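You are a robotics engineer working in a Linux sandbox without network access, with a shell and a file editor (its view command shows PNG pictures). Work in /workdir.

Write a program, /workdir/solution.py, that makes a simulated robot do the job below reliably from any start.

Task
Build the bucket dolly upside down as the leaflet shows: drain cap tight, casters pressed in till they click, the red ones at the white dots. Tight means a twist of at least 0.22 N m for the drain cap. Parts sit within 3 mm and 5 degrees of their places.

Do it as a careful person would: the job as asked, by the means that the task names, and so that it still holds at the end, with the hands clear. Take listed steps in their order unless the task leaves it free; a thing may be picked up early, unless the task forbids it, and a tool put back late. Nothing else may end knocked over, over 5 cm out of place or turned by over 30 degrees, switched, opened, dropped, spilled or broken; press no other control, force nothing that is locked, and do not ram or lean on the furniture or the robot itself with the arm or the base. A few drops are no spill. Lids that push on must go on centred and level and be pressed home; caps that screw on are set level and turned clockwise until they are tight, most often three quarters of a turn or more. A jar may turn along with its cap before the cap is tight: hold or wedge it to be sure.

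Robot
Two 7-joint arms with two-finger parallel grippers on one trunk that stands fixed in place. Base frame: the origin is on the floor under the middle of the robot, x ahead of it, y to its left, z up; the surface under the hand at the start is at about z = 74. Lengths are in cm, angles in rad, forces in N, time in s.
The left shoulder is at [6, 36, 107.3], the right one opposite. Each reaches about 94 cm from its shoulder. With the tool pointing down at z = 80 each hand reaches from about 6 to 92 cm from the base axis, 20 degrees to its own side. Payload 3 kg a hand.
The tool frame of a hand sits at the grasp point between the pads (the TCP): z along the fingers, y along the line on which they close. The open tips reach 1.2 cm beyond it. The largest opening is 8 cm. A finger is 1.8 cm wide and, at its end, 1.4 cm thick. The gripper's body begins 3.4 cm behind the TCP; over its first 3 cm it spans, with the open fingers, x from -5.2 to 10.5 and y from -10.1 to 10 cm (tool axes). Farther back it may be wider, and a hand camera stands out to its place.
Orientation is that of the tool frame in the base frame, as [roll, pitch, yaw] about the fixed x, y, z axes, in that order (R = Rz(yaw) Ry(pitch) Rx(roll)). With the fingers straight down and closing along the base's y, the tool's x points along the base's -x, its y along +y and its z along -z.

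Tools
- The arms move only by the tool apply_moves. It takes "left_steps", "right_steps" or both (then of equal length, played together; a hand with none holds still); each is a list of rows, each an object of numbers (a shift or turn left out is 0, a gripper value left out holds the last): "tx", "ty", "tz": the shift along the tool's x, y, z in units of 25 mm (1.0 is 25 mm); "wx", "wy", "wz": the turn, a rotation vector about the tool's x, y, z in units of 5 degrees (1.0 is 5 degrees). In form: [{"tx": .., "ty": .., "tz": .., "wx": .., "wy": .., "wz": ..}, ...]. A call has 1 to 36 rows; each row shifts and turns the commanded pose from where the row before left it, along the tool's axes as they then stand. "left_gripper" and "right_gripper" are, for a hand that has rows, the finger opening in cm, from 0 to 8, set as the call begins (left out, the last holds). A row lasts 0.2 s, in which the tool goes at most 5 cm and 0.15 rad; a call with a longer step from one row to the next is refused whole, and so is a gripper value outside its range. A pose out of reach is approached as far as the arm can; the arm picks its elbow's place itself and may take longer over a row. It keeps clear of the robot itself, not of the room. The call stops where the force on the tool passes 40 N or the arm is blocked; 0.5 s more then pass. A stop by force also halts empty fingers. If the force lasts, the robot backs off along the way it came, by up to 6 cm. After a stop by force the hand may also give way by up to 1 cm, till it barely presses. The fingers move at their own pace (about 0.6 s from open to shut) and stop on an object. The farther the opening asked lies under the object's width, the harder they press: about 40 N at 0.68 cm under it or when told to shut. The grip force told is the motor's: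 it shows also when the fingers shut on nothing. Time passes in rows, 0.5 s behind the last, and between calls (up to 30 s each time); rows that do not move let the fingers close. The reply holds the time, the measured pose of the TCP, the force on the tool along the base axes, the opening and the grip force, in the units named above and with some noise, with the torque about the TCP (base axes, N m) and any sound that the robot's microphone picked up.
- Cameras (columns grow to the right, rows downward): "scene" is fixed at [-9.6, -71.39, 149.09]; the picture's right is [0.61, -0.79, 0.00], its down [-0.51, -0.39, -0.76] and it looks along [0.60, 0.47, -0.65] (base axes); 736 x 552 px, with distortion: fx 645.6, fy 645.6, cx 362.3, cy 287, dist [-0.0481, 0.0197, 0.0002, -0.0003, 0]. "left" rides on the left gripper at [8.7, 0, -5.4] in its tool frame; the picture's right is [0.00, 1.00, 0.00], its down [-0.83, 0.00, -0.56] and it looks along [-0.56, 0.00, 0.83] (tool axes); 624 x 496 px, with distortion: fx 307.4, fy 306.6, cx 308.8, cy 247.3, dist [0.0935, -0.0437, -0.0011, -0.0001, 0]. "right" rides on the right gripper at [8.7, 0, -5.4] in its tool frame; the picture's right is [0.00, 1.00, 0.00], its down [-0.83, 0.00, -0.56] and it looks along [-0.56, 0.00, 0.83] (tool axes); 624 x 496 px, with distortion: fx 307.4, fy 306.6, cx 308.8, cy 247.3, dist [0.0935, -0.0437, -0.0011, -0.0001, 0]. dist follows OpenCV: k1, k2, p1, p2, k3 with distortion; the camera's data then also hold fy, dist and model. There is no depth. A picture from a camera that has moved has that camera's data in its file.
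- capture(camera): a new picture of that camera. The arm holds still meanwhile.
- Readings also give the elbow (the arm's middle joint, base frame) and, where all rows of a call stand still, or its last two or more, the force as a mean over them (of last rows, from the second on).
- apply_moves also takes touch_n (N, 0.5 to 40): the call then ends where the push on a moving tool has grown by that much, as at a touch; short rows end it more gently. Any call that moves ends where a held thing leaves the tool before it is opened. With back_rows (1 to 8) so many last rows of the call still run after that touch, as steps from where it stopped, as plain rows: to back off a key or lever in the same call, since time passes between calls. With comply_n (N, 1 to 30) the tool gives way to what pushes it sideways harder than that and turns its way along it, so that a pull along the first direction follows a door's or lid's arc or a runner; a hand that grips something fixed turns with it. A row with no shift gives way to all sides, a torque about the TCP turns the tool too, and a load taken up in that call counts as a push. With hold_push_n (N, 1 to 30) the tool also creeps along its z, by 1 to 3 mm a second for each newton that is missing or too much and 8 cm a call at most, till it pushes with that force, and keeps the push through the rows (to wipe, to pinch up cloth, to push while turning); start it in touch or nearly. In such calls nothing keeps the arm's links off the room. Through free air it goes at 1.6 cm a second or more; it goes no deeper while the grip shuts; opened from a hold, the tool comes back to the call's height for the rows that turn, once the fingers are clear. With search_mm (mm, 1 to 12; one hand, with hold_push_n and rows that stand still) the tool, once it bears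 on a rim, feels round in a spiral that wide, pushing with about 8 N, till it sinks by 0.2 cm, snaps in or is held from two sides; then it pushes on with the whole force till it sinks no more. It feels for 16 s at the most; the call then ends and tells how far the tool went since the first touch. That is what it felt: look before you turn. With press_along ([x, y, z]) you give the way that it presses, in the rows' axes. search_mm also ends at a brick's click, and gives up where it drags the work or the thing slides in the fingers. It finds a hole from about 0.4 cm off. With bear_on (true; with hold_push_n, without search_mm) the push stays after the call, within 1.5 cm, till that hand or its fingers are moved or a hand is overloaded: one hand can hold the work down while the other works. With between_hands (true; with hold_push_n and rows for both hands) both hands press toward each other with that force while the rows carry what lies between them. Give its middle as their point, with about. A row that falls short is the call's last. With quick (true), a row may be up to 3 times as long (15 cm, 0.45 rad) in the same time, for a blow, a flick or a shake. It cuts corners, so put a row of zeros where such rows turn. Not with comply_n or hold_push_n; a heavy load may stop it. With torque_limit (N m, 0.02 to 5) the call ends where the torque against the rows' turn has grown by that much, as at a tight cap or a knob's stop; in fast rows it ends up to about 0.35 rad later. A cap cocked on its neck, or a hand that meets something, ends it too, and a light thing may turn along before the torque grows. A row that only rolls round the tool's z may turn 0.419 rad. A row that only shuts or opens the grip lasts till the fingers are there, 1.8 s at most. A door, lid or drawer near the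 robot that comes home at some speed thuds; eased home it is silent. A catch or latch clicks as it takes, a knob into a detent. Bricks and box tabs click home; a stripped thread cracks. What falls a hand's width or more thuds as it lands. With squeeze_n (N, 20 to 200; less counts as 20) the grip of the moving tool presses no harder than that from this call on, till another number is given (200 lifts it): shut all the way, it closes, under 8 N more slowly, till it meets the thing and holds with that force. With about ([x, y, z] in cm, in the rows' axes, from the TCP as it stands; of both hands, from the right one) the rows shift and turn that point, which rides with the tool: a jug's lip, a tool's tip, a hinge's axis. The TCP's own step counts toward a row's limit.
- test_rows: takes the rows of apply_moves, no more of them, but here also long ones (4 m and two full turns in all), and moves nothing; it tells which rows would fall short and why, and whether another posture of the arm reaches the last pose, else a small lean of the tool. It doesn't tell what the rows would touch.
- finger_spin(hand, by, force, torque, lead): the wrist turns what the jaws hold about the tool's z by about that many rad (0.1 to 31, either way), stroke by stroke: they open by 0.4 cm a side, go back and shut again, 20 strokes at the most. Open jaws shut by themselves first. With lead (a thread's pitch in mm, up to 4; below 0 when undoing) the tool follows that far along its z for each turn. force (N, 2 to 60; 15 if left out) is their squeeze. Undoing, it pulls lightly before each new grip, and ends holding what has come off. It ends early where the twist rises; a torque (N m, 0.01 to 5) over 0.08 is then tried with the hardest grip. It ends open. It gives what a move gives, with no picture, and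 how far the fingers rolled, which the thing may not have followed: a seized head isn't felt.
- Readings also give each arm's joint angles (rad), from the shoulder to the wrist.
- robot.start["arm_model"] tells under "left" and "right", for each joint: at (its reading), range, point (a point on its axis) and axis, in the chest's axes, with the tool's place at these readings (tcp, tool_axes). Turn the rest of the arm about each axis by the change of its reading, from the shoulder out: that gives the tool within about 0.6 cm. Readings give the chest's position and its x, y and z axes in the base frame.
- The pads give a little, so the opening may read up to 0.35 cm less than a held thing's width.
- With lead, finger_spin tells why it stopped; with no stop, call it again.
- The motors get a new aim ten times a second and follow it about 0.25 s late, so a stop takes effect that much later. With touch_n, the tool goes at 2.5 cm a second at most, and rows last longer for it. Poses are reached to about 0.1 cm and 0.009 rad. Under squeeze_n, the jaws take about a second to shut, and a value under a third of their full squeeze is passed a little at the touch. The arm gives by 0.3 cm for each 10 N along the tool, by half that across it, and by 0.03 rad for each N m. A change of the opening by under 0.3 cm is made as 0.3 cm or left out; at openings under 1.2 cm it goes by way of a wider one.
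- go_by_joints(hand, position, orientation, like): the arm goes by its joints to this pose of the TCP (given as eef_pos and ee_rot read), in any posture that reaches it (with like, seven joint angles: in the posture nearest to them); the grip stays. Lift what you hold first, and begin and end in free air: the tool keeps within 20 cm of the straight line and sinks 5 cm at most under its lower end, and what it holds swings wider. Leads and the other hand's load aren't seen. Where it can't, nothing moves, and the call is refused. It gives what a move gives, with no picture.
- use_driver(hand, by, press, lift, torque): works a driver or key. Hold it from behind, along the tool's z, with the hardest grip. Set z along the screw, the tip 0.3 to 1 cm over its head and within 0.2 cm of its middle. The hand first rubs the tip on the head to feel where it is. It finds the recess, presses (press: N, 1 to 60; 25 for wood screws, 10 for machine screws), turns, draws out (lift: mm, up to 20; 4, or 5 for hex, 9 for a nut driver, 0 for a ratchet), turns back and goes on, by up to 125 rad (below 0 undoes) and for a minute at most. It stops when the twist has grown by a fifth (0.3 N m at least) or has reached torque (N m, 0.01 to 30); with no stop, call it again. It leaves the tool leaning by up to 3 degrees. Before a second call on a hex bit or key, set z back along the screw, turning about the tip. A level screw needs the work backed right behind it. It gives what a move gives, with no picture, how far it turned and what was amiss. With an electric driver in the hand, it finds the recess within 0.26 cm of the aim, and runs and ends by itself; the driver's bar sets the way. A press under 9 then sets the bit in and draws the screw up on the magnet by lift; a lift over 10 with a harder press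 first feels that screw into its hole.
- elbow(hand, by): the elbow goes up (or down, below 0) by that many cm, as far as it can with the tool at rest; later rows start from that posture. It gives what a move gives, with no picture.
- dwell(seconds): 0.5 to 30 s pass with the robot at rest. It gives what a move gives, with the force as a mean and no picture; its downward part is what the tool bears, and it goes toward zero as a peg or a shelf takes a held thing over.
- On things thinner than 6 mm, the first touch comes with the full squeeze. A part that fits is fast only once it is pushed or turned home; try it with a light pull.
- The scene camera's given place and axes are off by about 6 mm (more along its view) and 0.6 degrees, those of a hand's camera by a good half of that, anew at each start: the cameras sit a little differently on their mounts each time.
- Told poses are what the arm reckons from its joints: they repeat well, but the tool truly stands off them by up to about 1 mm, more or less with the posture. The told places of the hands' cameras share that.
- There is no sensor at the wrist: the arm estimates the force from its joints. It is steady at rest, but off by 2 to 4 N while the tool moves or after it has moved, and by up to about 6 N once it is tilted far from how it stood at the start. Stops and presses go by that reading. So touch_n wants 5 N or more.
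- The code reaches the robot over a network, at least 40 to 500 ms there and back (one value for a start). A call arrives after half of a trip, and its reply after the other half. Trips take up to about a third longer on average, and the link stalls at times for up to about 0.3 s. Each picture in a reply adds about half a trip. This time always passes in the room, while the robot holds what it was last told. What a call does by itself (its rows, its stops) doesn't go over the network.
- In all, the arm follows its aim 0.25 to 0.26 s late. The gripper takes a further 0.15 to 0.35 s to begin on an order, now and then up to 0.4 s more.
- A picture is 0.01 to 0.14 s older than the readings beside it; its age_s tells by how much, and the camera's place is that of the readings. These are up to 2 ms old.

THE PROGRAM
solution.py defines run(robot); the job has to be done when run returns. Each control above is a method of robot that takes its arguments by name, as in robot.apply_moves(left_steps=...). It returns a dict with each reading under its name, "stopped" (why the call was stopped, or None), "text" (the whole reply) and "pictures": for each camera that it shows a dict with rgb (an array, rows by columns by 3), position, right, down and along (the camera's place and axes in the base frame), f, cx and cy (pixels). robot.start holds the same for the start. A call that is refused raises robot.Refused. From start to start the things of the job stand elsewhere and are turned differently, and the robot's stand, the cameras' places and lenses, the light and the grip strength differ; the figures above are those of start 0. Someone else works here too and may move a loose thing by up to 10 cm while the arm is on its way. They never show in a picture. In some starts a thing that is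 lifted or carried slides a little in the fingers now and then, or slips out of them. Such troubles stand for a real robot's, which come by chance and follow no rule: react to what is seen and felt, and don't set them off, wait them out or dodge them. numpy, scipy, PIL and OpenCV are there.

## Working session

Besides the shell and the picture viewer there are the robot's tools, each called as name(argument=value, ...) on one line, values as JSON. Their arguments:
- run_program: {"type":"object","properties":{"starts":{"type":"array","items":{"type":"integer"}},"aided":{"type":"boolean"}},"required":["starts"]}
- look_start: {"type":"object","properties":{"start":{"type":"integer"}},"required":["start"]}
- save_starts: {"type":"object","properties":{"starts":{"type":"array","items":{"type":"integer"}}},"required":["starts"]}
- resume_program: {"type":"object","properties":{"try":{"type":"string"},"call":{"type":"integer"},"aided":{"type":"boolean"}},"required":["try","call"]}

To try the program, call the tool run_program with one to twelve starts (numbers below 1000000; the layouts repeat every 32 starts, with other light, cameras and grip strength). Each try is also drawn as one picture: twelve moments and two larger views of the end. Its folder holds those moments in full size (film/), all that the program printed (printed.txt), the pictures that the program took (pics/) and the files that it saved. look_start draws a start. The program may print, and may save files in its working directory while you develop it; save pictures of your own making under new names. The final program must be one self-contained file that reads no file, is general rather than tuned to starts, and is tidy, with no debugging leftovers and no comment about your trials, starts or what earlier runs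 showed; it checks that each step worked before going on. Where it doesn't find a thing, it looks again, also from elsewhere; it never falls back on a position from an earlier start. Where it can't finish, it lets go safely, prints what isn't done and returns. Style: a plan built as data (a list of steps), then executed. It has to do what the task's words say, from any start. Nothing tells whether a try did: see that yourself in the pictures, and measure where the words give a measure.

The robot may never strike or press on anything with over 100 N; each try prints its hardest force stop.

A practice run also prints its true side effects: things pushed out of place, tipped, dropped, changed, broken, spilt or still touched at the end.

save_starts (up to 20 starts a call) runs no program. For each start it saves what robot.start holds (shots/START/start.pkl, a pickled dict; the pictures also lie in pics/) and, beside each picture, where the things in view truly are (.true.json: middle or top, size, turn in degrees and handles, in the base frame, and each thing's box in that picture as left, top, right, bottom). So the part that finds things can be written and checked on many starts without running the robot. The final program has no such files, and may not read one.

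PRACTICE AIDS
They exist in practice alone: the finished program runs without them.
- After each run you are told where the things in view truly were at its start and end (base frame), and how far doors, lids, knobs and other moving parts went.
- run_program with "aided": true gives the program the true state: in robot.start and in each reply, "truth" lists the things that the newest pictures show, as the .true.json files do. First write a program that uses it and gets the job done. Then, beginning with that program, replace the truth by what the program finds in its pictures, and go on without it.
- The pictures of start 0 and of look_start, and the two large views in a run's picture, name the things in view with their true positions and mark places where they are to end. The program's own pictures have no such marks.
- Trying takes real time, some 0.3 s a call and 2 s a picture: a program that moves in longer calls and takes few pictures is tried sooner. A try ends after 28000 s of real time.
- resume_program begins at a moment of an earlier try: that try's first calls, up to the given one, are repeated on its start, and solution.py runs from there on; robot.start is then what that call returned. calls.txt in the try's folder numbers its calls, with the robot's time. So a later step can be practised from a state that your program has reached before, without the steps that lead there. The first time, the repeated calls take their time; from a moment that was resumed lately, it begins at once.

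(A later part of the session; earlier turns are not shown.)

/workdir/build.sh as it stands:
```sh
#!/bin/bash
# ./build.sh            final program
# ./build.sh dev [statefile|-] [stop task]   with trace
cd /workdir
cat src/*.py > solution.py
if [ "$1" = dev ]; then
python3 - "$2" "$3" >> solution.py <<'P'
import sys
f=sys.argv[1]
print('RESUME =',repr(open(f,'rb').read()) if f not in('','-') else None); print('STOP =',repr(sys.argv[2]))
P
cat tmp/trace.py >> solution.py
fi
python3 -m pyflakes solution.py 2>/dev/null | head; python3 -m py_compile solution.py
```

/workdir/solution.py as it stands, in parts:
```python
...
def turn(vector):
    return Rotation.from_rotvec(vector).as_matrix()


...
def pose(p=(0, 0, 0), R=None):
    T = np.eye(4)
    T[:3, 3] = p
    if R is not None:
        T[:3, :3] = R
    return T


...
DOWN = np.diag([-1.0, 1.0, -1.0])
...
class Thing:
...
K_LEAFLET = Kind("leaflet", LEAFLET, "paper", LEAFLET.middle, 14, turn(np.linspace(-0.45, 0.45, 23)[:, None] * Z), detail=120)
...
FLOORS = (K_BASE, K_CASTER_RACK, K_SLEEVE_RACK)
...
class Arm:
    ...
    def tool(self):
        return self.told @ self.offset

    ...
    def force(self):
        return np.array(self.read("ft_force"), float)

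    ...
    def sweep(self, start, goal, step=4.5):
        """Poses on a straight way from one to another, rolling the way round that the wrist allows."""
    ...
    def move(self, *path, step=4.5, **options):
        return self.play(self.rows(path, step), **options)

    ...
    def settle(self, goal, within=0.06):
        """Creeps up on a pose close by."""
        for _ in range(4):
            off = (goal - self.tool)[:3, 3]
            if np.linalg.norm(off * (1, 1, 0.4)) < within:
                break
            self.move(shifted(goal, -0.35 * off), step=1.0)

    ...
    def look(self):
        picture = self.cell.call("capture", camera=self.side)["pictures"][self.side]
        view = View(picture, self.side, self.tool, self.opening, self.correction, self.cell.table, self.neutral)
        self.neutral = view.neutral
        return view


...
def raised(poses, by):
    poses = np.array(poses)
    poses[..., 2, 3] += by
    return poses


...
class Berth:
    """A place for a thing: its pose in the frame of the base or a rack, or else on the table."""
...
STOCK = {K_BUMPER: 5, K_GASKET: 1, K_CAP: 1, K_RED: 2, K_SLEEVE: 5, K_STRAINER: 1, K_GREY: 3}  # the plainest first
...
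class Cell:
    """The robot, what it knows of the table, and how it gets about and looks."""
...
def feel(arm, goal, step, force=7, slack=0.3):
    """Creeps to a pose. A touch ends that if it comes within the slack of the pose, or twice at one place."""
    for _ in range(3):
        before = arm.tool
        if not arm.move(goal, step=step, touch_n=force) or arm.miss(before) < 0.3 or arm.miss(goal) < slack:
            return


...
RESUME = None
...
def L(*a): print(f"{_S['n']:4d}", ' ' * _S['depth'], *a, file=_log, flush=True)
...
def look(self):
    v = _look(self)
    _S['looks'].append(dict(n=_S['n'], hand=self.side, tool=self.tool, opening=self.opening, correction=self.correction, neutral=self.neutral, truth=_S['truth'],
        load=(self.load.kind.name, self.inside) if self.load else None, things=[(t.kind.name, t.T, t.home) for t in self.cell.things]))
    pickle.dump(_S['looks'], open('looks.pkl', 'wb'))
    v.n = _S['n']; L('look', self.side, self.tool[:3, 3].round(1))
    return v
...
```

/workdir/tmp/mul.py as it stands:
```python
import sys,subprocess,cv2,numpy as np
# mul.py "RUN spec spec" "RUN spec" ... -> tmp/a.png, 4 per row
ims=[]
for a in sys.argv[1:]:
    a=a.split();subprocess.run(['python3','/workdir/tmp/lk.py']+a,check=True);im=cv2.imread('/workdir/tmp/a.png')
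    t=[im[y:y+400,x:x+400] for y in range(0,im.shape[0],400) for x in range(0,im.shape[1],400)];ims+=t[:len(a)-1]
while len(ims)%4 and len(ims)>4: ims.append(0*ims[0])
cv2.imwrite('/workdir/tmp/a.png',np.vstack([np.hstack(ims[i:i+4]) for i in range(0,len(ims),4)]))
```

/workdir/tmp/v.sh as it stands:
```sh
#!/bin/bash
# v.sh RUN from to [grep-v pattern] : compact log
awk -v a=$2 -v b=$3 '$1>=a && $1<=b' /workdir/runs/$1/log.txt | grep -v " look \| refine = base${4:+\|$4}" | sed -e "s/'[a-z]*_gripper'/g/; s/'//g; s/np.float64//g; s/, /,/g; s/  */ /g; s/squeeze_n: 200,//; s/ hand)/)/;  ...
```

```bash
cd /workdir && W=220 tmp/v.sh 020_start3 423 512
```

```text
 423 . l5 p[67.19,-1.67,88.63] F[-0.3,-1.8,-1.7] Mz-0.09 w4.29 t888.0 q[0.6,0.7,-0.1,1.5,0.1,0.9,-1.1] 
 423 carry_out: ===== grey caster into socket 2 real 1089s cpu 102s
 423 sighted: grey caster at [34.7 16.5 75.5] right cost 18.5 w5.00/6.30 lean 0,0 -> table [ 70.9 -30.4 75.5]
 424 . l18 p[56.13,59.93,110.05] F[0.0,-0.3,-0.4] Mz-0.29 w4.29 t893.6 q[0.2,0.0,-0.6,2.0,0.0,1.1,-0.4] 
 425 . r23 {g: 6.3} p[33.87,18.31,81.97] F[-1.3,0.2,-1.0] Mz0.33 w6.3 t899.0 q[0.7,0.6,0.4,2.0,-0.4,0.7,-0.2] 
 427 . r5 {g: 6.3} p[41.96,18.24,84.2] F[-0.7,-1.4,0.3] Mz0.17 w6.3 t901.2 q[0.6,0.7,0.4,1.8,-0.4,0.8,-0.4] 
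 428 refine = grey caster r0.67 [35.96,12.15,75.6] up[-0.53,0.85,-0.01] yaw32.0 TRUTH d[-0.02,0.1,0.02] tilt91 yaw32.0 moved [0.07 0.12 0.1 ] [-1.2 0.3 0.8]
 428 locate = True grey caster r0.60 [35.96,12.17,75.5] up[-0.53,0.85,-0.0] yaw32.0 TRUTH d[-0.01,0.11,-0.0] tilt91 yaw32.0
 428 sighted = True
 428 take: 
 429 . r8 {g: 6.3} p[33.87,18.46,78.56] F[-0.3,-0.8,0.2] Mz0.22 w6.3 t904.1 q[0.7,0.7,0.4,1.9,-0.5,0.6,-0.2] 
 430 . r9 {touch_n: 8} p[33.95,18.36,75.88] F[-0.3,-0.5,0.3] Mz0.32 w6.3 t906.6 
 431 . r1 {g: 0.0} p[33.95,18.37,75.91] F[-0.1,-0.8,0.4] Mz0.33 w4.88 t908.4 
 431 set_down: 
 431 enter: 
 432 . r8 {touch_n: 20} p[33.95,18.34,78.88] F[0.0,-0.4,-0.4] Mz0.2 w4.88 t910.7 
 432 aim = [72.78,-36.63,75.9] up[0.0,-0.0,-1.0] yaw90.0
 433 . r33 p[72.64,-36.59,78.97] F[-0.4,-1.2,0.1] Mz0.19 w4.88 t918.0 q[0.1,0.8,-0.2,1.7,0.2,0.7,1.4] 
 434 . r1 p[72.78,-36.64,79.19] F[-1.0,-1.2,-0.5] Mz0.31 w4.88 t918.9 
 435 . r1 p[72.66,-36.68,79.23] F[-0.9,-0.9,-0.3] Mz0.22 w4.88 t919.8 
 436 . r1 p[72.68,-36.68,79.3] F[-1.2,-0.8,-0.9] Mz0.32 w4.88 t920.7 
 437 . r27 {touch_n: 7} p[72.74,-36.65,75.93] F[-1.9,-0.8,0.4] Mz0.31 w4.88 t926.6 stopped in row 26 (right): TOUCH 
 438 . r1 {g: 6.3} p[72.74,-36.65,75.92] F[-1.8,-0.6,0.5] Mz0.3 w6.27 t927.7 
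 439 . r5 p[72.72,-36.7,79.42] F[-0.3,-1.5,-0.3] Mz0.28 w6.27 t929.4 q[0.1,0.8,-0.1,1.7,0.2,0.7,1.5] 
 440 . r2 p[72.73,-36.6,81.97] F[-1.0,-0.6,0.4] Mz0.19 w6.27 t930.6 
 441 refine = grey caster r0.80 [70.61,-30.3,75.56] up[0.53,-0.85,-0.02] yaw-148.2 TRUTH d[-0.03,0.05,-0.05] tilt91 yaw-148.0 moved [-0.27 0.1 0.06] [1.3 0.2 1.8]
 441 locate = True grey caster r0.62 [70.57,-30.23,75.5] up[0.53,-0.85,-0.0] yaw-147.9 TRUTH d[-0.05,0.12,-0.0] tilt91 yaw-148.0
 441 carry_out: ===== grey caster into socket 2 real 1117s cpu 104s
 441 sighted: grey caster at [ 71.9 -34.7 75.5] right cost 11.6 w5.00/6.30 lean 45,45 -> base [57.1 13.1 78.5]
 442 . r11 {g: 6.3} p[72.79,-36.83,81.71] F[0.0,-1.5,2.6] Mz0.18 w6.27 t935.2 q[-0.3,1.1,0.2,1.1,0.4,1.5,0.7] 
 444 . r3 {g: 6.3} p[67.14,-42.37,81.81] F[-0.9,-1.7,2.4] Mz0.47 w6.27 t937.0 q[-0.4,0.9,0.2,1.4,0.4,1.5,0.6] 
 445 refine = grey caster r0.77 [70.6,-30.32,75.61] up[0.53,-0.85,-0.02] yaw-148.1 TRUTH d[-0.02,0.04,-0.01] tilt91 yaw-148.0 moved [ 0.04 -0.08 0.11] [ 1.6 -0.3 -0.2]
 445 locate = True grey caster r0.71 [70.65,-30.3,75.5] up[0.52,-0.85,-0.0] yaw-148.7 TRUTH d[-0.02,0.04,-0.0] tilt91 yaw-148.0
 445 sighted = True
 445 take: 
 446 . r5 {g: 6.3} p[72.83,-36.86,78.34] F[-0.7,-2.0,2.2] Mz0.26 w6.27 t939.3 q[-0.3,1.1,0.2,1.0,0.4,1.5,0.7] 
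 447 . r9 {touch_n: 8} p[72.8,-36.82,75.84] F[-1.6,-2.2,3.5] Mz0.33 w6.27 t941.8 
 448 . r1 {g: 0.0} p[72.78,-36.81,75.82] F[-1.7,-2.2,3.5] Mz0.33 w4.92 t943.6 
 448 enter: 
 449 . r8 {touch_n: 20} p[72.83,-36.82,78.41] F[-0.7,-1.4,2.4] Mz0.3 w3.33 t945.5 stopped in row 7 (right): the held thing left the tool 
 449 MISHAP a grey caster did not come away: stopped in row 7 (right): the held thing left the tool; the commanded pose is now the measured one
 450 . r0 {seconds: 1.5} p[72.82,-36.81,78.44] F[-0.4,-1.2,2.0] Mz0.35 w0.0 t947.7 
 450 carry_out: ===== grey caster into socket 2 real 1128s cpu 106s
 450 seek: [(grey caster,1)]
 451 . r10 {g: 8.0} p[71.83,-31.03,96.7] F[-0.5,-0.1,0.4] Mz0.33 w7.99 t950.6 q[0.0,0.4,0.0,1.7,0.3,1.0,1.4] 
 453 . r15 {g: 8.0} p[62.65,-34.84,95.02] F[0.4,-0.6,0.1] Mz0.26 w7.99 t954.7 q[-0.1,0.2,0.1,2.1,-0.0,0.8,0.0] 
 455 . r19 {g: 8.0} p[73.84,-37.99,96.69] F[-2.0,0.4,0.5] Mz0.2 w7.99 t959.5 q[-0.2,0.5,0.3,1.8,-0.4,0.9,-1.8] 
 456 find_all = grey caster [ 72. -35. 75.]r0.63
 456 sighted: grey caster at [ 71.8 -35. 75.5] right cost 11.5 w5.00/6.30 lean 45,45 -> base [57.1 13.1 78.5]
 457 . r32 {g: 6.3} p[72.69,-37.04,81.83] F[-1.0,-1.5,3.4] Mz0.12 w6.3 t969.6 q[-0.2,1.1,0.1,1.1,0.5,1.6,0.7] 
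 459 . r3 {g: 6.3} p[66.93,-42.7,81.67] F[-0.1,-0.9,2.7] Mz0.16 w6.3 t971.4 q[-0.3,0.9,0.0,1.4,0.5,1.5,0.6] 
 460 refine = grey caster r0.78 [70.64,-30.47,75.59] up[0.51,-0.86,-0.02] yaw-149.4 TRUTH d[0.01,0.05,-0.02] tilt91 yaw-149.0 moved [0.03 0.01 0.09] [ 1.5 -0.4 0.2]
 460 locate = True grey caster r0.72 [70.68,-30.46,75.5] up[0.5,-0.87,-0.0] yaw-150.0 TRUTH d[0.01,0.05,-0.0] tilt91 yaw-149.0
 460 sighted = True
 460 take: 
 461 . r5 {g: 6.3} p[72.74,-37.06,78.43] F[0.2,-2.4,2.8] Mz0.21 w6.3 t973.7 q[-0.2,1.1,0.1,1.1,0.5,1.5,0.7] 
 462 . r9 {touch_n: 8} p[72.73,-37.06,75.84] F[-0.8,-1.4,2.4] Mz0.12 w6.3 t976.1 
 463 . r1 {g: 0.0} p[72.76,-37.04,75.77] F[-0.6,-1.4,2.1] Mz0.08 w4.92 t978.0 
 463 enter: 
 464 . r8 {touch_n: 20} p[72.76,-37.08,78.79] F[-1.9,-2.0,1.0] Mz-0.08 w4.92 t980.3 
 465 . r31 p[55.59,15.55,91.07] F[-1.7,-0.6,-2.0] Mz0.49 w4.92 t987.5 q[0.5,0.7,0.4,1.5,-0.3,1.0,-0.6] 
 466 regard_load: PRIOR d[-0.07,0.07,-0.09] tilt46 yaw2.0
 466 refine = grey caster r0.51 [54.12,11.01,86.19] up[-0.01,0.71,0.71] yaw0.9 TRUTH d[-0.07,0.07,0.03] tilt46 yaw2.0 moved [-0. -0. 0.13] [0. 0. 0.]
 466 refine = grey caster r0.55 [54.11,11.55,85.83] up[-0.01,0.65,0.76] yaw0.9 TRUTH d[-0.07,0.38,-0.11] tilt46 yaw2.0 moved [-0.01 0.55 -0.23] [4.2 0.1 0. ]
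 466 regard_load = in tool: d[-0.31 -0. 0.01] [ 0. -4.2 0. ]
 466 refit = [52.99,-0.22,74.0] up[0.0,-0.0,1.0] yaw1.1 s0.70
 466 aim = [58.63,12.93,85.1] up[-0.01,0.65,-0.76] yaw-89.0
 467 . r9 p[58.76,12.94,88.55] F[-1.4,-1.5,1.9] Mz0.14 w4.92 t990.6 q[-0.1,0.9,0.8,1.8,0.1,0.3,-1.2] 
 468 . r1 p[58.76,12.96,88.52] F[-1.7,-1.6,1.7] Mz0.16 w4.92 t991.5 
 469 . r1 p[58.68,12.92,88.48] F[-2.0,-2.0,1.5] Mz0.26 w4.92 t992.4 
 470 . r24 {touch_n: 7} p[58.67,13.03,87.71] F[-1.4,-1.2,2.4] Mz0.34 w4.92 t995.0 stopped in row 10 (right): TOUCH 
 471 . r19 {touch_n: 7} p[58.67,13.03,87.7] F[-1.7,-1.2,2.3] Mz0.28 w4.92 t996.5 stopped in row 4 (right): TOUCH 
 472 . r3 p[58.86,12.97,88.29] F[-1.9,-1.3,1.0] Mz0.13 w4.92 t997.8 q[-0.1,0.9,0.9,1.8,0.1,0.3,-1.2] 
 473 . r23 {touch_n: 7} p[58.9,12.95,87.72] F[-1.6,-1.6,2.0] Mz0.48 w4.92 t1000.1 stopped in row 8 (right): TOUCH 
 474 . r19 {touch_n: 7} p[58.89,12.92,87.72] F[-1.5,-1.5,1.6] Mz0.27 w4.92 t1001.6 stopped in row 4 (right): TOUCH 
 475 . r3 p[58.75,13.16,88.31] F[-1.3,-1.3,0.2] Mz0.41 w4.92 t1003.0 q[-0.1,0.9,0.8,1.8,0.0,0.3,-1.2] 
 476 . r23 {touch_n: 7} p[58.76,13.21,87.72] F[-1.2,-1.0,1.6] Mz0.37 w4.92 t1005.3 stopped in row 8 (right): TOUCH 
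 477 . r19 {touch_n: 7} p[58.76,13.2,87.72] F[-1.2,-0.9,1.7] Mz0.42 w4.92 t1006.8 stopped in row 4 (right): TOUCH 
 478 . r3 p[58.55,13.02,88.27] F[-1.7,-0.8,1.3] Mz0.26 w4.92 t1008.2 q[-0.1,0.9,0.9,1.8,0.1,0.3,-1.2] 
 479 . r23 {touch_n: 7} p[58.62,13.08,87.71] F[-1.7,-0.5,2.7] Mz0.29 w4.92 t1010.5 stopped in row 8 (right): TOUCH 
 480 . r19 {touch_n: 7} p[58.63,13.07,87.71] F[-1.9,-0.6,2.5] Mz0.08 w4.92 t1011.9 stopped in row 4 (right): TOUCH 
 481 . r3 p[58.42,12.98,88.29] F[0.0,-1.4,0.9] Mz0.31 w4.92 t1013.2 q[-0.1,0.9,0.9,1.8,0.0,0.3,-1.2] 
 482 . r23 {touch_n: 7} p[58.49,12.98,87.72] F[-0.5,-1.3,2.9] Mz0.12 w4.92 t1015.4 stopped in row 7 (right): TOUCH 
 483 . r19 {touch_n: 7} p[58.51,12.97,87.72] F[-0.5,-1.3,3.2] Mz0.16 w4.92 t1016.9 stopped in row 4 (right): TOUCH 
 484 . r3 p[58.56,12.89,88.3] F[-0.7,-1.6,0.3] Mz0.19 w4.92 t1018.2 q[-0.1,0.9,0.9,1.8,0.0,0.3,-1.2] 
 485 . r23 {touch_n: 7} p[58.57,12.82,87.73] F[-0.9,-2.2,2.3] Mz0.32 w4.92 t1020.4 stopped in row 7 (right): TOUCH 
 486 . r19 {touch_n: 7} p[58.58,12.81,87.73] F[-1.0,-2.7,3.3] Mz0.29 w4.92 t1022.0 stopped in row 5 (right): TOUCH 
 487 . r3 p[58.76,12.82,88.32] F[-1.5,-2.0,0.7] Mz-0.04 w4.92 t1023.3 q[-0.1,0.9,0.9,1.8,0.0,0.3,-1.2] 
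 488 . r23 {touch_n: 7} p[58.8,12.86,87.73] F[-0.9,-2.2,2.2] Mz0.25 w4.92 t1025.6 stopped in row 8 (right): TOUCH 
 489 . r19 {touch_n: 7} p[58.81,12.84,87.73] F[-0.8,-2.4,2.8] Mz0.27 w4.92 t1027.1 stopped in row 4 (right): TOUCH 
 490 . r3 p[58.97,12.92,88.34] F[-0.7,-1.1,1.6] Mz0.24 w4.92 t1028.4 q[-0.1,0.9,0.9,1.8,0.0,0.3,-1.2] 
 491 . r23 {touch_n: 7} p[59.0,12.95,87.73] F[-0.7,-1.8,2.4] Mz0.23 w4.92 t1030.8 stopped in row 8 (right): TOUCH 
 492 . r19 {touch_n: 7} p[59.01,12.94,87.73] F[-0.8,-1.5,2.2] Mz0.21 w4.92 t1032.3 stopped in row 4 (right): TOUCH 
 493 . r4 p[58.88,13.26,88.29] F[-1.5,-0.7,0.4] Mz0.2 w4.92 t1033.8 q[-0.1,0.9,0.8,1.8,0.0,0.3,-1.2] 
 494 . r23 {touch_n: 7} p[58.92,13.27,87.71] F[-1.6,-0.5,2.1] Mz0.26 w4.92 t1036.2 stopped in row 8 (right): TOUCH 
 495 . r19 {touch_n: 7} p[58.92,13.26,87.71] F[-1.9,-0.7,2.3] Mz0.26 w4.92 t1037.7 stopped in row 4 (right): TOUCH 
 496 . r3 p[58.6,13.26,88.28] F[-0.6,-0.3,0.4] Mz0.26 w4.92 t1039.0 q[-0.1,0.9,0.9,1.8,0.0,0.3,-1.2] 
 497 . r23 {touch_n: 7} p[58.61,13.44,86.07] F[-1.8,-1.2,3.2] Mz0.14 w4.92 t1043.3 stopped in row 18 (right): TOUCH 
 498 . r1 {g: 6.3} p[58.61,13.44,86.07] F[-1.5,-1.4,3.2] Mz0.18 w6.34 t1044.6 
 499 . r5 p[58.61,13.35,89.56] F[-1.3,-0.7,1.6] Mz0.16 w6.34 t1046.3 q[-0.1,0.9,0.9,1.8,0.0,0.3,-1.2] 
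 499 carry_out: ===== grey caster into socket 2 real 1272s cpu 110s
 499 sighted: grey caster at [58.3 13.9 84. ] left cost 0.4 w3.00/4.30 lean 0,0 -> base [57.1 13.4 78.5]
 500 . r21 p[56.16,-60.02,110.14] F[-0.7,-0.9,0.1] Mz0.25 w6.34 t1051.5 q[-1.1,0.0,0.6,2.0,-0.0,1.2,-0.4] 
 501 . l13 {g: 4.3} p[61.51,11.02,92.12] F[-2.1,-0.3,0.3] Mz-0.19 w4.29 t1055.0 q[0.6,0.4,-0.2,2.0,0.1,0.8,0.4] 
 503 . l4 {g: 4.3} p[58.54,21.9,92.05] F[-0.5,-4.0,-0.2] Mz-0.14 w4.29 t1057.1 q[0.5,0.2,-0.2,2.2,0.1,0.7,0.2] 
 504 refit = [52.95,-0.36,74.0] up[0.0,-0.0,1.0] yaw1.1 s0.65
 504 refine = grey caster r0.57 [57.09,13.19,78.79] up[-0.01,0.01,1.0] yaw3.2 TRUTH d[-0.08,-0.11,0.04] tilt0 yaw4.0 moved [ 0.08 -0.53 -0.72] [-0.6 -0.4 2.1]
 504 locate = True grey caster r0.57 [57.09,13.19,78.79] up[-0.01,0.01,1.0] yaw3.2 TRUTH d[-0.08,-0.11,0.04] tilt0 yaw4.0
 504 sighted = False
 504 carry_out: ===== grey caster into socket 2 real 1279s cpu 111s
 504 sighted: grey caster at [58.3 13.3 83.2] left cost 0.4 w3.00/4.30 lean 0,0 -> base [57.1 13.2 78.6]
 505 . l4 {g: 4.3} p[62.63,13.26,91.4] F[-0.4,-1.9,-0.1] Mz-0.09 w4.29 t1059.7 q[0.5,0.4,-0.2,2.0,0.1,0.8,0.4] 
 507 . l4 {g: 4.3} p[58.55,21.39,91.4] F[-0.3,-2.1,-0.2] Mz-0.09 w4.29 t1061.6 q[0.5,0.2,-0.2,2.2,0.1,0.7,0.3] 
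 508 refit = [52.94,-0.33,74.0] up[0.0,-0.0,1.0] yaw1.0 s0.64
 508 refine = grey caster r0.57 [57.09,13.26,78.76] up[-0.01,-0.0,1.0] yaw3.7 TRUTH d[-0.06,-0.08,0.02] tilt0 yaw4.0 moved [ 0.09 -0.49 -0.74] [-0. -0.2 2.7]
 508 locate = True grey caster r0.57 [57.09,13.26,78.76] up[-0.01,-0.0,1.0] yaw3.7 TRUTH d[-0.06,-0.08,0.02] tilt0 yaw4.0
 508 sighted = False
 508 carry_out: ===== grey caster into socket 2 real 1283s cpu 112s
 508 sighted: grey caster at [58.3 13.3 83.2] left cost 0.4 w3.00/4.30 lean 0,0 -> base [57.1 13.2 78.5]
 509 . l4 {g: 4.3} p[62.63,13.27,91.26] F[-0.5,-1.6,1.7] Mz-0.09 w4.29 t1064.7 q[0.5,0.4,-0.2,2.0,0.1,0.8,0.4] 
 511 . l4 {g: 4.3} p[58.6,21.34,91.4] F[-0.5,-1.6,-2.3] Mz-0.04 w4.29 t1066.6 q[0.5,0.2,-0.2,2.2,0.1,0.7,0.3] 
 512 refit = [52.93,-0.34,74.0] up[0.0,-0.0,1.0] yaw1.0 s0.64
 512 refine = grey caster r0.56 [57.06,13.25,78.76] up[0.0,-0.0,1.0] yaw3.8 TRUTH d[-0.07,-0.08,0.01] tilt0 yaw4.0 moved [ 0.05 -0.49 -0.74] [-0. 0.2 2.9]
 512 locate = True grey caster r0.56 [57.06,13.25,78.76] up[0.0,-0.0,1.0] yaw3.8 TRUTH d[-0.07,-0.08,0.01] tilt0 yaw4.0
 512 sighted = False
 512 carry_out: ===== grey caster into socket 2 real 1287s cpu 113s
 512 sighted: grey caster at [58.3 13.3 83.2] left cost 0.4 w3.00/4.30 lean 0,0 -> base [57.1 13.2 78.5]
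```

```bash
cd /workdir && export OMP_NUM_THREADS=1; grep finger_offset runs/020_start*/log.txt; python3 tmp/mul.py "020_start2 109:gasket:5 116:62.8,-6,79.5:5 122:62.8,-6,79.5:5" "020_start3 466:load:7" ; cat tmp/lk.py | head -60
```

```text
runs/020_start0/log.txt:  31  finger_offset = [-0.02  0.06 -0.04]
runs/020_start0/log.txt:  44  finger_offset = [ 0.04 -0.05 -0.03]
runs/020_start1/log.txt:  31  finger_offset = [-0.07  0.04 -0.04]
runs/020_start1/log.txt:  44  finger_offset = [ 0.08 -0.05 -0.11]
runs/020_start2/log.txt:  31  finger_offset = [-0.07 -0.01 -0.07]
runs/020_start2/log.txt:  44  finger_offset = [ 0.11  0.1  -0.14]
runs/020_start3/log.txt:  31  finger_offset = [ 0.07  0.   -0.03]
runs/020_start3/log.txt:  44  finger_offset = [ 0.03  0.07 -0.02]
import sys; sys.path.insert(0,'/workdir')
from dev import *
KINDS={k.name:k for k in FLOORS+(K_LEAFLET,)+tuple(STOCK)}
def rundir(r): return sorted(glob.glob(f'/workdir/runs/{r}*' if '_' not in str(r) else f'/workdir/runs/{r}'))[-1]
_c={}
def looks(r):
    if r not in _c: _c[r]={l['n']:l for l in pickle.load(open(rundir(r)+'/looks.pkl','rb'))}
    return _c[r]
def LV(r,n,corr=None):
    l=looks(r)[n];F=sorted(glob.glob(rundir(r)+'/pics/*.json'),key=lambda f:int(f.split('/')[-1].split('_')[0]));F=[f for f in F if 'true' not in f];f=F[len(F)-len(looks(r))+list(looks(r)).index(n)][:-5]
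    p=json.load(open(f+'.json'));p['rgb']=cv2.imread(f+'.png')[:,:,::-1]
    v=View(p,l['hand'],l['tool'],l['opening'],l['correction'] if corr is None else corr,74.,l['neutral']);v.n=n
    v.things=[Thing(KINDS[k],T,home=h) for k,T,h in l['things']];v.truth=l['truth']
    v.load=Thing(KINDS[l['load'][0]],l['tool']@l['load'][1]) if l['load'] else None
    return v
def lab(im,t): cv2.putText(im,str(t),(4,16),0,.55,(0,255,255),2); return im
if __name__=='__main__':
    # lk.py RUN n[:kind|load|x,y,z][:halfcm] ...
    r=sys.argv[1];ims=[]
    for a in sys.argv[2:]:
        a=a.split(':');v=LV(r,int(a[0]));what=a[1] if len(a)>1 else ''
        items=[t.solid for t in v.things+([v.load] if v.load else []) if t.kind is not K_LEAFLET]
        if a[-1]=='n': items=[];a=a[:-1]
        if not what: im=cv2.resize(draw(v,items,s=1),(400,400*496//624));im=np.vstack([im,np.zeros((400-im.shape[0],400,3),np.uint8)])
        else:
            c=v.load.middle if what=='load' else np.array(eval(what),float) if ',' in what else min([t for t in v.things if t.kind.name.startswith(what)],key=lambda t:np.linalg.norm(t.middle-v.tool[:3,3])).middle
            h=v.scale(c)*(float(a[2]) if len(a)>2 else 4);im=cv2.resize(draw(v,items,c,h,200/h),(400,400))
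        ims.append(lab(im,a[0]))
    cv2.imwrite('/workdir/tmp/a.png',grid(ims,min(4,len(ims))))Traceback (most recent call last):
  File "/workdir/tmp/lk.py", line 26, in <module>
    c=v.load.middle if what=='load' else np.array(eval(what),float) if ',' in what else min([t for t in v.things if t.kind.name.startswith(what)],key=lambda t:np.linalg.norm(t.middle-v.tool[:3,3])).middle
                                                                                        ~~~^^^^^^^^^^^^^^^^^^^^^^^^^^^^^^^^^^^^^^^^^^^^^^^^^^^^^^^^^^^^^^^^^^^^^^^^^^^^^^^^^^^^^^^^^^^^^^^^^^^^^^^^^^
ValueError: min() iterable argument is empty
Traceback (most recent call last):
  File "/workdir/tmp/mul.py", line 5, in <module>
    a=a.split();subprocess.run(['python3','/workdir/tmp/lk.py']+a,check=True);im=cv2.imread('/workdir/tmp/a.png')
                ~~~~~~~~~~~~~~^^^^^^^^^^^^^^^^^^^^^^^^^^^^^^^^^^^^^^^^^^^^^^^
subprocess.CalledProcessError: Command '['python3', '/workdir/tmp/lk.py', '020_start2', '109:gasket:5', '116:62.8,-6,79.5:5', '122:62.8,-6,79.5:5']' returned non-zero exit status 1.
```

```bash
cd /workdir && cat src/f_planning.py
```

```text
# ------------------------------------------------------------------ room to move

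def thinned(points, step):
    return points[np.unique(np.round(points / step), axis=0, return_index=True)[1]]


def jaw_points(points):
    """Points of the shut fingers, each with the share of the opening by which it moves along y."""
    side = np.sign(points[:, 1])
    return np.c_[points - 0.5 * side[:, None] * Y, 0.5 * side]


FINGER_SKIN = finger_model(1.0).surface(0.45)
TIPS = jaw_points(thinned(FINGER_SKIN[FINGER_SKIN[:, 2] > -0.5], 0.3))
LINKS = jaw_points(thinned(FINGER_SKIN[FINGER_SKIN[:, 2] <= -0.5], 0.6))
HAND_SKIN = HAND.surface(1.1)
HAND_SKIN = HAND_SKIN[HAND.distance(HAND_SKIN) > -0.05]
BODY = np.vstack([HAND_SKIN[HAND_SKIN[:, 2] > -5], thinned(HAND_SKIN[HAND_SKIN[:, 2] <= -5], 2.0)])
WALL, SIDES = 104, (-74, 68)  # the hands keep before the wall, and high outside of the work's span of y


class Relief:
    """The heights of the table and of the things on it, as seen from above."""

    CELL, CORNER, SHAPE = 0.2, np.array([0, -110]), (640, 1100)
    MARGINS = (0.2, 0.45, 0.9, 1.6)

    def __init__(self, things, table):
        heights = np.full(self.SHAPE, table, np.float32)
        points = np.vstack([table * Z] + [apply(thing.T, thing.kind.skin) for thing in things])
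        points = points[np.argsort(points[:, 2])]
        i, j = np.round((points[:, :2] - self.CORNER) / self.CELL).astype(int).clip(0, np.array(self.SHAPE) - 1).T
        heights[i, j] = np.maximum(points[:, 2], table)
        x, y = (self.CORNER[k] + self.CELL * np.arange(self.SHAPE[k]) for k in (0, 1))
        heights[:, (y < SIDES[0]) | (y > SIDES[1])] = table + 8
        heights[x > WALL] = table + 100
        sizes = [2 * round(margin / self.CELL) + 1 for margin in self.MARGINS]
        self.grown = np.stack([cv2.dilate(heights, cv2.getStructuringElement(cv2.MORPH_ELLIPSE, (n, n))) for n in sizes], -1)

    def lifts(self, poses, points, openings=0.0):
        """For each pose and each margin, how far it has to rise for the points to clear everything."""
        spread = poses[:, :3, 1:2] * np.broadcast_to(openings, len(poses))[:, None, None]
        maps = np.concatenate([poses[:, :3, :3], spread, poses[:, :3, 3:]], 2)
        maps[:, :2, 4] -= self.CORNER
        maps[:, :2] /= self.CELL
        points = np.c_[points, np.zeros((len(points), 4 - points.shape[1])), np.ones(len(points))].T.astype(np.float32)
        found = [np.zeros((0, len(self.MARGINS)))]
        for i in range(0, len(poses), 500):
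            x, y, z = (maps[i:i + 500, k].astype(np.float32) @ points for k in range(3))
            heights = cv2.remap(self.grown, y, x, cv2.INTER_NEAREST, borderMode=cv2.BORDER_REPLICATE)
            found.append(np.stack([(heights[..., k] - z).max(1) for k in range(len(self.MARGINS))], 1))
        return np.vstack(found)

    def lift(self, T, points, margin, opening=0.0):
        return float(self.lifts(T[None], points, opening)[0, self.MARGINS.index(margin)])


def raised(poses, by):
    poses = np.array(poses)
    poses[..., 2, 3] += by
    return poses


# ------------------------------------------------------------------ grasps

GRASP = np.dtype([("tool", float, (4, 4)),  # in the thing's frame
                  ("width", float), ("wide", float),  # the opening on the thing, and on the way to it
                  ("cost", float),
                  ("exact", bool),  # holds the thing well enough to fit it
                  ("straight", bool)])  # from above, so that it may be pressed or screwed on
FLIP = pose(R=turn(np.pi * Z))


def grasp_rows(tool, width, cost, exact, straight, plays=(0.65, 0.35)):
    """One grasp with the hand either way round, with ample and with scant play."""
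    return [(tool @ flip, width, width + 2 * play, cost + 1.2 * (play < plays[0]), exact, straight)
            for flip in (pose(), FLIP) for play in plays if width + 2 * play < 8]


def pinch(skin, point, closing, lean, depth):
    """The tool's pose and opening for a grasp near a point of a rigid thing; None if it would not hold."""
    along = turn(closing * lean) @ unit(closing[2] * closing - Z if abs(closing[2]) < 0.99 else X)
    tool = pose(point - depth * along, np.stack([np.cross(closing, along), closing, along], 1))
    x, y, z = apply(inverse(tool), skin).T
    off = np.maximum(np.abs(x) - 0.9, np.abs(z - PAD) - 0.87)  # how far outside the pads' outline
    firm, touched, passed = y[off < -0.25], y[off < 0], y[(np.abs(x) < 1.05) & (z < 1.3)]
    if len(firm) < 8 or z[np.abs(x) < 2.6].min() < -2.9:
        return None
    low, high = touched.min(), touched.max()
    if max(high - firm.max(), firm.min() - low) > 0.13 or max(passed.max() - high, low - passed.min()) > 0.16:
        return None
    contacts = [np.c_[x, z][(off < 0) & (np.abs(y - side) < 0.08)] for side in (low, high)]
    if np.any((contacts[0].min(0) - contacts[1].max(0) > 0.2 * (high - low)) | (contacts[1].min(0) - contacts[0].max(0) > 0.2 * (high - low))):
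        return None
    return tool @ pose((low + high) / 2 * Y), high - low


def pinches(model, points, closings, leans, depths, cost, exact=True):
    skin, rows = thinned(model.surface(0.12), 0.12), []
    for point, closing, lean, depth in itertools.product(points, closings, leans, depths):
        found = pinch(skin, np.array(point, float), unit(closing), lean, depth)
        if found:
            rows += grasp_rows(*found, cost + 0.6 * abs(depth - depths[0]), exact, cost == 0 and abs(lean) < 0.01)
    return rows


def peg_grasps(model, head, foot):
    leans = np.arange(-15, 17) * np.pi / 16
    return (pinches(model, [head * Z], [Y], leans[leans >= 0], (0.68, 0.9), 0)
            + pinches(model, [foot * Z], [Y], leans[leans > 1], (0.5,), 1.0))


def ring_grasps(outer, inner, height, gap):
    """Soft rings are taken by their wall, with the fingertips a gap over their foot."""
    rows = []
    pad = np.stack(np.meshgrid(np.linspace(-0.9, 0.9, 19), [0], np.linspace(-0.6, 1.15, 19)), -1).reshape(-1, 3)
    for lean in np.arange(-4, 5) * 0.2:
        R = turn(lean * Y) @ DOWN
        points = pad @ R.T
        rise = gap - points[:, 2].min()
        within = points[points[:, 2] + rise < height, 0]
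        bore = np.sqrt(inner ** 2 - (np.ptp(within) / 2) ** 2)
        rows += grasp_rows(pose((-(within.min() + within.max()) / 2, (outer + bore) / 2, rise), R), outer - bore,
                           0, abs(lean) < 0.3, lean == 0)
    return rows


def caster_grasps(model):
    """Across the axle or the wheel to fit it; anywhere else to get it out of a tight place."""
    leans = np.arange(-11, 13) * np.pi / 12
    spine = [WHEEL, WHEEL + 1.3 * X, WHEEL - 1.3 * X, (0.8, 0, 5.2), (0.5, 0, 3.8), (0, 0, 2.75), (0, 0, 1.2)]
    across = [turn(slant * Y) @ turn(tilt * Z) @ X for slant in np.arange(12) * np.pi / 12 for tilt in (0, -0.2, 0.2)]
    flat = leans[np.abs(np.abs(leans) - np.pi / 2) < 0.8]
    return (pinches(model, [WHEEL], [Y], leans, (0.2,), 0) + pinches(model, [WHEEL], [X], leans, (0.45,), 0.5)
            + pinches(model, spine, [Y], leans, (0.45, 1.5, 2.3), 1.5, False)
            + pinches(model, spine[:1] + spine[3:], across, flat, (0.45, 1.2), 1.5, False))


@cache
def grasps_of(kind):
    makers = {K_STRAINER: lambda: peg_grasps(STRAINER, 2.0, 0.5), K_SLEEVE: lambda: peg_grasps(SLEEVE, 2.62, 0.9),
              K_CAP: lambda: peg_grasps(CAP, 1.92, 0.9),
              K_GASKET: lambda: ring_grasps(2.18, 1.69, 0.8, 0.3), K_BUMPER: lambda: ring_grasps(2.7, 1.79, 1.6, 0.75),
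              K_RED: lambda: caster_grasps(RED_CASTER), K_GREY: lambda: caster_grasps(GREY_CASTER)}
    return np.array(makers[kind](), GRASP).view(np.recarray)


# ------------------------------------------------------------------ choosing a move

HOVER = 9.0  # the hand comes in this far over a grasp
HANDLING = 5.0  # the cost of setting a thing down on the way
TURNS = np.array([pose(R=R) for R in spins(24)])
# How far over its seat a thing may be let go.
FALLS = {K_STRAINER: 0.9, K_SLEEVE: 1.1, K_CAP: 0.1, K_GASKET: 3.5, K_BUMPER: 2.5, K_RED: 1.0, K_GREY: 1.0}


@dataclass
class Berth:
    """A place for a thing: its pose in the frame of the base or a rack, or else on the table."""
    local: np.ndarray
    host: Thing = None

    @property
    def T(self):
        return self.local if self.host is None else self.host.T @ self.local


@dataclass
class Move:
    """One hand takes a thing with a grasp and sets it down in a berth."""
    cost: float
    arm: Arm
    thing: Thing
    grasp: np.ndarray  # the tool in the thing's frame
    width: float
    wide: float
    exact: bool
    straight: bool
    berth: Berth
    goal: np.ndarray  # the tool in the berth's frame


def stance_costs(arm, tools, narrow, wide, relief, fall=0.0):
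    """The drawbacks of tool poses by reach and room; the fingertips may have to stop up to a fall short."""
    costs = np.full(len(tools), np.inf)
    lean = np.arccos(np.clip(-tools[:, 2, 2], -1, 1))
    ok = np.flatnonzero((lean < 1.0) & (np.abs(tools[:, 2, 1]) < 0.7))
    cost = 1.5 * lean[ok] + 2.5 * lean[ok] ** 2 + 6 * tools[ok, 2, 1] ** 2 + arm.strain(tools[ok]) + arm.strain(raised(tools[ok], HOVER))
    ok, cost = ok[cost < np.inf], cost[cost < np.inf]
    tips = np.maximum(relief.lifts(tools[ok], TIPS, wide[ok]), relief.lifts(tools[ok], TIPS, narrow[ok]))
    short = tips[:, 0].clip(0) if fall else np.zeros(len(ok))
    cost += np.where(tips[:, 0] > fall, np.inf, 0.5 * short) if fall else np.where(tips > -0.1, (np.inf, 2, 0.6, 0.15), 0).sum(1)
    for points, gap, charges in ((LINKS, 0.2, (np.inf, 1.5, 0.4, 0.1)), (BODY, 0.3, (np.inf, 4, 1.5, 0.5))):
        ok, cost, short = (values[cost < np.inf] for values in (ok, cost, short))
        cost += np.where(relief.lifts(raised(tools[ok], short), points, wide[ok]) > -gap, charges, 0).sum(1)
    costs[ok] = cost + arm.charges(tools[ok])
    return costs


class Planner:
    """Chooses the next move for one thing: straight to its seat, or by way of rests on the table or a rack."""

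    SLANTS = np.array([0 * X, 0.2 * Y, -0.2 * Y, 0.4 * Y, -0.4 * Y, 0.25 * X, -0.25 * X])  # to let a thing tip into a rest

    def __init__(self, cell, thing, foreseen=()):
        self.cell, self.thing, self.kind = cell, thing, thing.kind
        self.others = [other for other in cell.things if other is not thing]
        self.relief = Relief(self.others + list(foreseen), cell.table)
        self.turns = TURNS[:1] if self.kind in CASTERS else TURNS  # those that make no difference to the thing
        self.grasps = grasps_of(self.kind)
        take, tools = self.options(thing.T, self.turns)
        take += self.grasps.cost + (np.inf if self.is_covered() else 0)
        kept = self.grasps.exact | (take.min(0) < np.sort(take.min(0))[:60][-1])
        self.grasps, self.take, self.take_tools = self.grasps[kept], take[:, kept], tools[:, kept]

    def is_covered(self):
        """Whether another loose thing lies on this one."""
        return any(other.middle[2] > self.thing.middle[2] + 0.8 and other.T[2, 2] < 0.95
                   and other.distance(self.thing.points).min() < 0.3
                   for other in self.others if other in self.cell.loose)

    def options(self, T, turns, fall=0.0, charges=0.0, slants=SLANTS[:1]):
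        """For each arm and grasp: the least cost of holding the thing at T, and the tool in the thing's frame."""
        g = self.grasps
        local = np.concatenate([turns[:, None] @ g.tool @ pose(R=turn(slant)) for slant in slants])
        charges = np.concatenate([np.broadcast_to(charges + 8 * np.linalg.norm(slant), len(turns)) for slant in slants])
        tools, narrow, wide = (T @ local).reshape(-1, 4, 4), np.tile(g.width, len(local)), np.tile(g.wide, len(local))
        costs = np.array([stance_costs(arm, tools, narrow, wide, self.relief, fall).reshape(len(local), -1)
                          for arm in self.cell.arms]) + charges[:, None]
        return costs.min(1), local[costs.argmin(1), np.arange(len(g))]

    def seat_options(self, seat, straight):
        """A caster should end in the yaw of its seat; one that is set in otherwise has to be taken once more."""
        again = 0.5 * HANDLING * (self.kind in CASTERS)
        turns = TURNS[:1] if straight and again else TURNS
        costs, tools = self.options(seat.T, turns, FALLS[self.kind], again * (np.arange(len(turns)) > 0))
        return costs + np.select([self.grasps.straight, self.grasps.exact & (not straight)], [0, again], np.inf), tools

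    def rests(self, apart):
        """Free places where the thing may be set down on the way, in attitudes in which it stays."""
        model, up, found = self.kind.model, self.thing.T[2, :3], []
        if self.kind in CASTERS:
            lying = attitudes([max(CASTER_UPS, key=up.dot)], 12)
        else:
            lying = np.concatenate([UPRIGHT, attitudes([X + 0.12 * Z], 8)]) if up[2] < 0.7 and self.kind not in RINGS else UPRIGHT
        for spot in self.cell.free_spots(self.relief, self.thing.middle, apart):
            found += [Berth(pose(spot - R @ model.middle * (1, 1, 0) - (model.points @ R[2]).min() * Z, R)) for R in lying]
        for rack in self.others if self.kind in CASTERS else ():
            berths = (Berth(pose(hole, R), rack) for hole in HOLES.get((rack.kind, self.kind), ()) for R in spins(12))
            found += [berth for berth in berths if np.linalg.norm(berth.T[:2, 3] - self.thing.middle[:2]) > apart
                      and self.relief.lift(berth.T, model.points[model.points[:, 2] > STEM + 0.2], 0.9) < 0]
        return found

    def best(self, onward, berths, goals):
        i = np.unravel_index((self.take + onward).argmin(), onward.shape)
        grasp = self.grasps[i[1]]
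        return Move(self.take[i] + onward[i], self.cell.arms[i[0]], self.thing, self.take_tools[i], grasp.width, grasp.wide,
                    grasp.exact, grasp.straight, berths[i], goals[i])

    def direct(self, seat, straight=False):
        onward, goals = self.seat_options(seat, straight or self.kind is K_CAP)
        return self.best(onward, np.full(onward.shape, seat), goals)

    def roundabout(self, seat, aside=0.0):
        """The first of up to four moves to the seat; with aside, it ends in a rest at least so far away."""
        onward, goals = self.seat_options(seat, self.kind is K_CAP)
        berths, rests = np.full(onward.shape, seat), self.rests(aside)
        if not rests or self.take.min() == np.inf:
            return self.best(onward + (np.inf if aside else 0), berths, goals)
        takes = puts = [self.options(rest.T, self.turns) for rest in rests]
        if max(rest.T[2, :3] @ self.thing.T[2, :3] for rest in rests) < 0.99 or self.thing.T[2, 2] < 0.7 and self.kind not in CASTERS:
            puts = [self.options(raised(rest.T, 0.3), self.turns, slants=self.SLANTS) if rest.host is None else both
                    for rest, both in zip(rests, takes)]
        rough = np.where(self.grasps.exact, 0, np.inf)
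        take = np.array([costs for costs, _ in takes]) + self.grasps.cost + rough
        put = np.array([costs + (0 if rest.host is None else 1.5 + rough) for (costs, _), rest in zip(puts, rests)])
        for _ in range(3):
            via = put + (take + onward).min((1, 2))[:, None, None] + HANDLING
            better = via.min(0) < (np.inf if aside else onward)
            for i in map(tuple, np.argwhere(better)):
                r = via.argmin(0)[i]
                berths[i], goals[i] = rests[r], puts[r][1][i]
            onward = np.minimum(onward, via.min(0))
        return self.best(via.min(0) if aside else onward, berths, goals)
```

```bash
cd /workdir && export OMP_NUM_THREADS=1; python3 tmp/mul.py "020_start2 109:load:4 116:62.8,-6,79.5:4:n 122:62.8,-6,79.5:4:n 124:62.8,-6,79.5:4:n" "020_start3 466:load:7 466:load:7:n"
```

```text
(no output)
```

View /workdir/tmp/a.png

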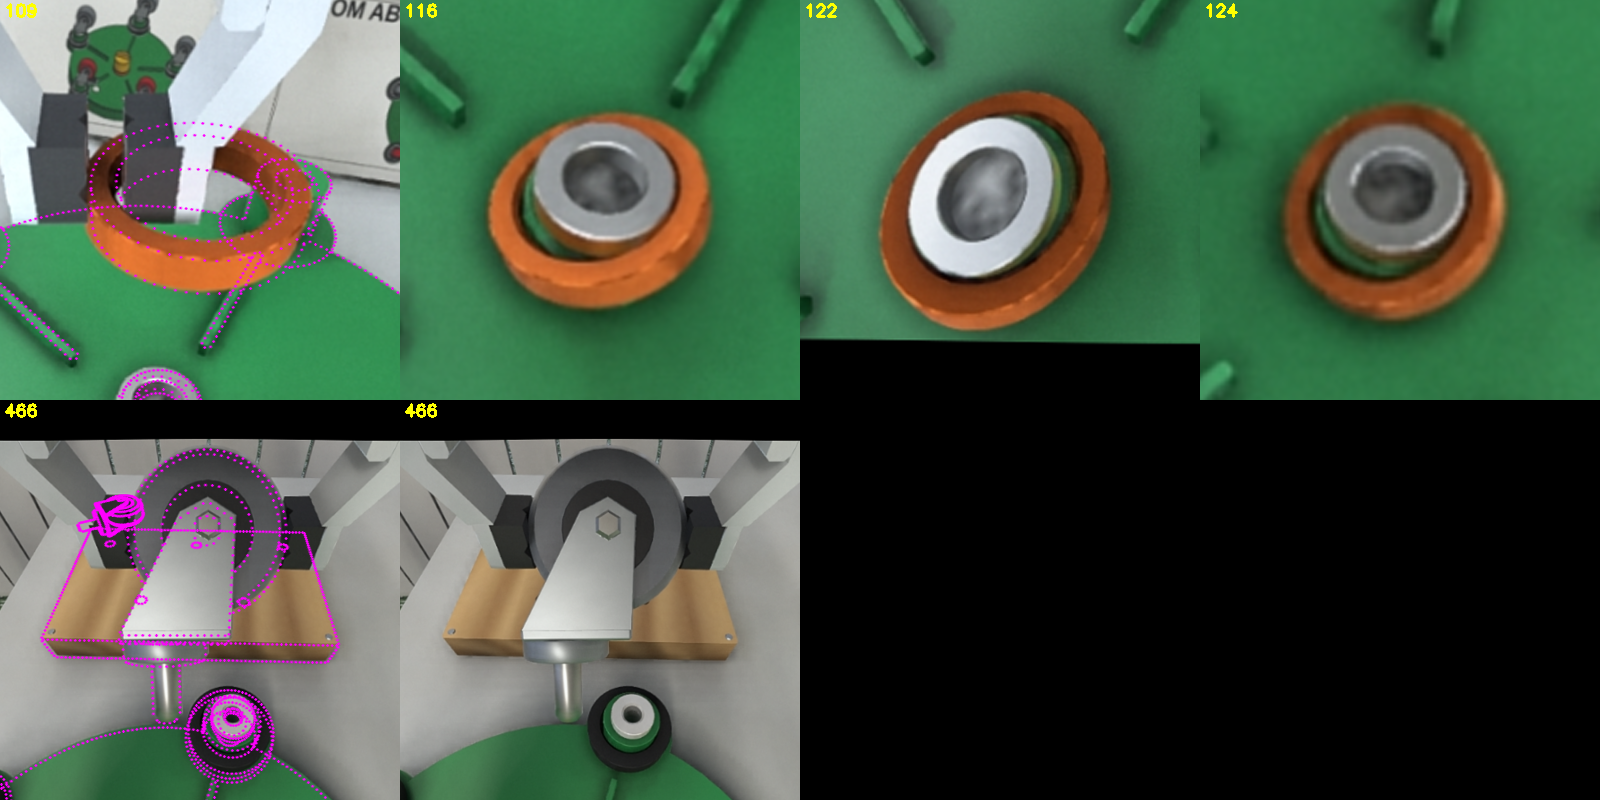

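```bash
cd /workdir && cat > tmp/xp.sh <<'E'
#!/bin/bash
# tmp/xp.sh statefile expfile : dev build whose run restores the state and calls exp(cell)
cd /workdir; ./build.sh dev $1
cat >> solution.py <<'P'

def run(robot):
    st = pickle.loads(RESUME); _S['n'] = _S['n0'] = st['n']
    kinds = {k.name: k for k in FLOORS + (K_LEAFLET,) + tuple(STOCK)}
    cell = Cell(robot)
    cell.things = [Thing(kinds[n], T, r, b, home) for n, T, r, b, home in st['things']]
    cell.base = cell.things[0]
    for t in cell.things: t.berth = None if t.berth is None else Berth(t.berth, cell.base)
    for a, s in zip(cell.arms, st['arms']): a.correction, a.neutral, a.offset = s
    cell.span = st['span']
    try: exp(cell)
    except Exception: L(traceback.format_exc()); print(traceback.format_exc()[-200:])
def tr(arm, name):
    arm.look()
    for t in _S['truth']:
        if name in t['name']: L('TRUTH', t['name'], t['centre'], 'tilt', t['tilt'], 'yaw', t['yaw'])
P
cat $2 >> solution.py; python3 -m py_compile solution.py
E
chmod +x tmp/xp.sh
cat > tmp/x1.py <<'E'
def exp(cell):
    arm = cell.arms[1]
    c = np.array([62.85, -6.0])
    top = 77.45 + 0.8 + 1.15
    for yaw in (-150 + 60, -150 + 120, -150):
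        goal = pose(np.r_[c, top], turn(np.radians(yaw + 180) * Z) @ DOWN)
        arm.move(raised(arm.tool, max(0, 83.5 - arm.tool[2, 3])))
        arm.move(*arm.sweep(arm.tool, raised(goal, 4)), opening=3.5)
        arm.settle(raised(goal, 4))
        tr(arm, 'gasket')
        feel(arm, raised(goal, -0.5), 0.15, 10, 0.7)
        tr(arm, 'gasket')
        if arm.tool[2, 3] < top + 0.3: break
        for _ in range(3):
            arm.move(raised(arm.tool, -0.3), step=0.1)
            tr(arm, 'gasket')
            if arm.force[2] > 20: break
        if arm.tool[2, 3] < top + 0.3: break
    arm.move(raised(arm.tool, 6)); tr(arm, 'gasket')
E
tmp/xp.sh runs/020_start2/state0122.pkl tmp/x1.py; grep -n "^12[0-3] " runs/020_start2/calls.txt | cut -c1-150
```

```text
120:120 357.8 s apply_moves
121:121 359.5 s apply_moves
122:122 360.0 s capture
123:123 364.8 s apply_moves
```

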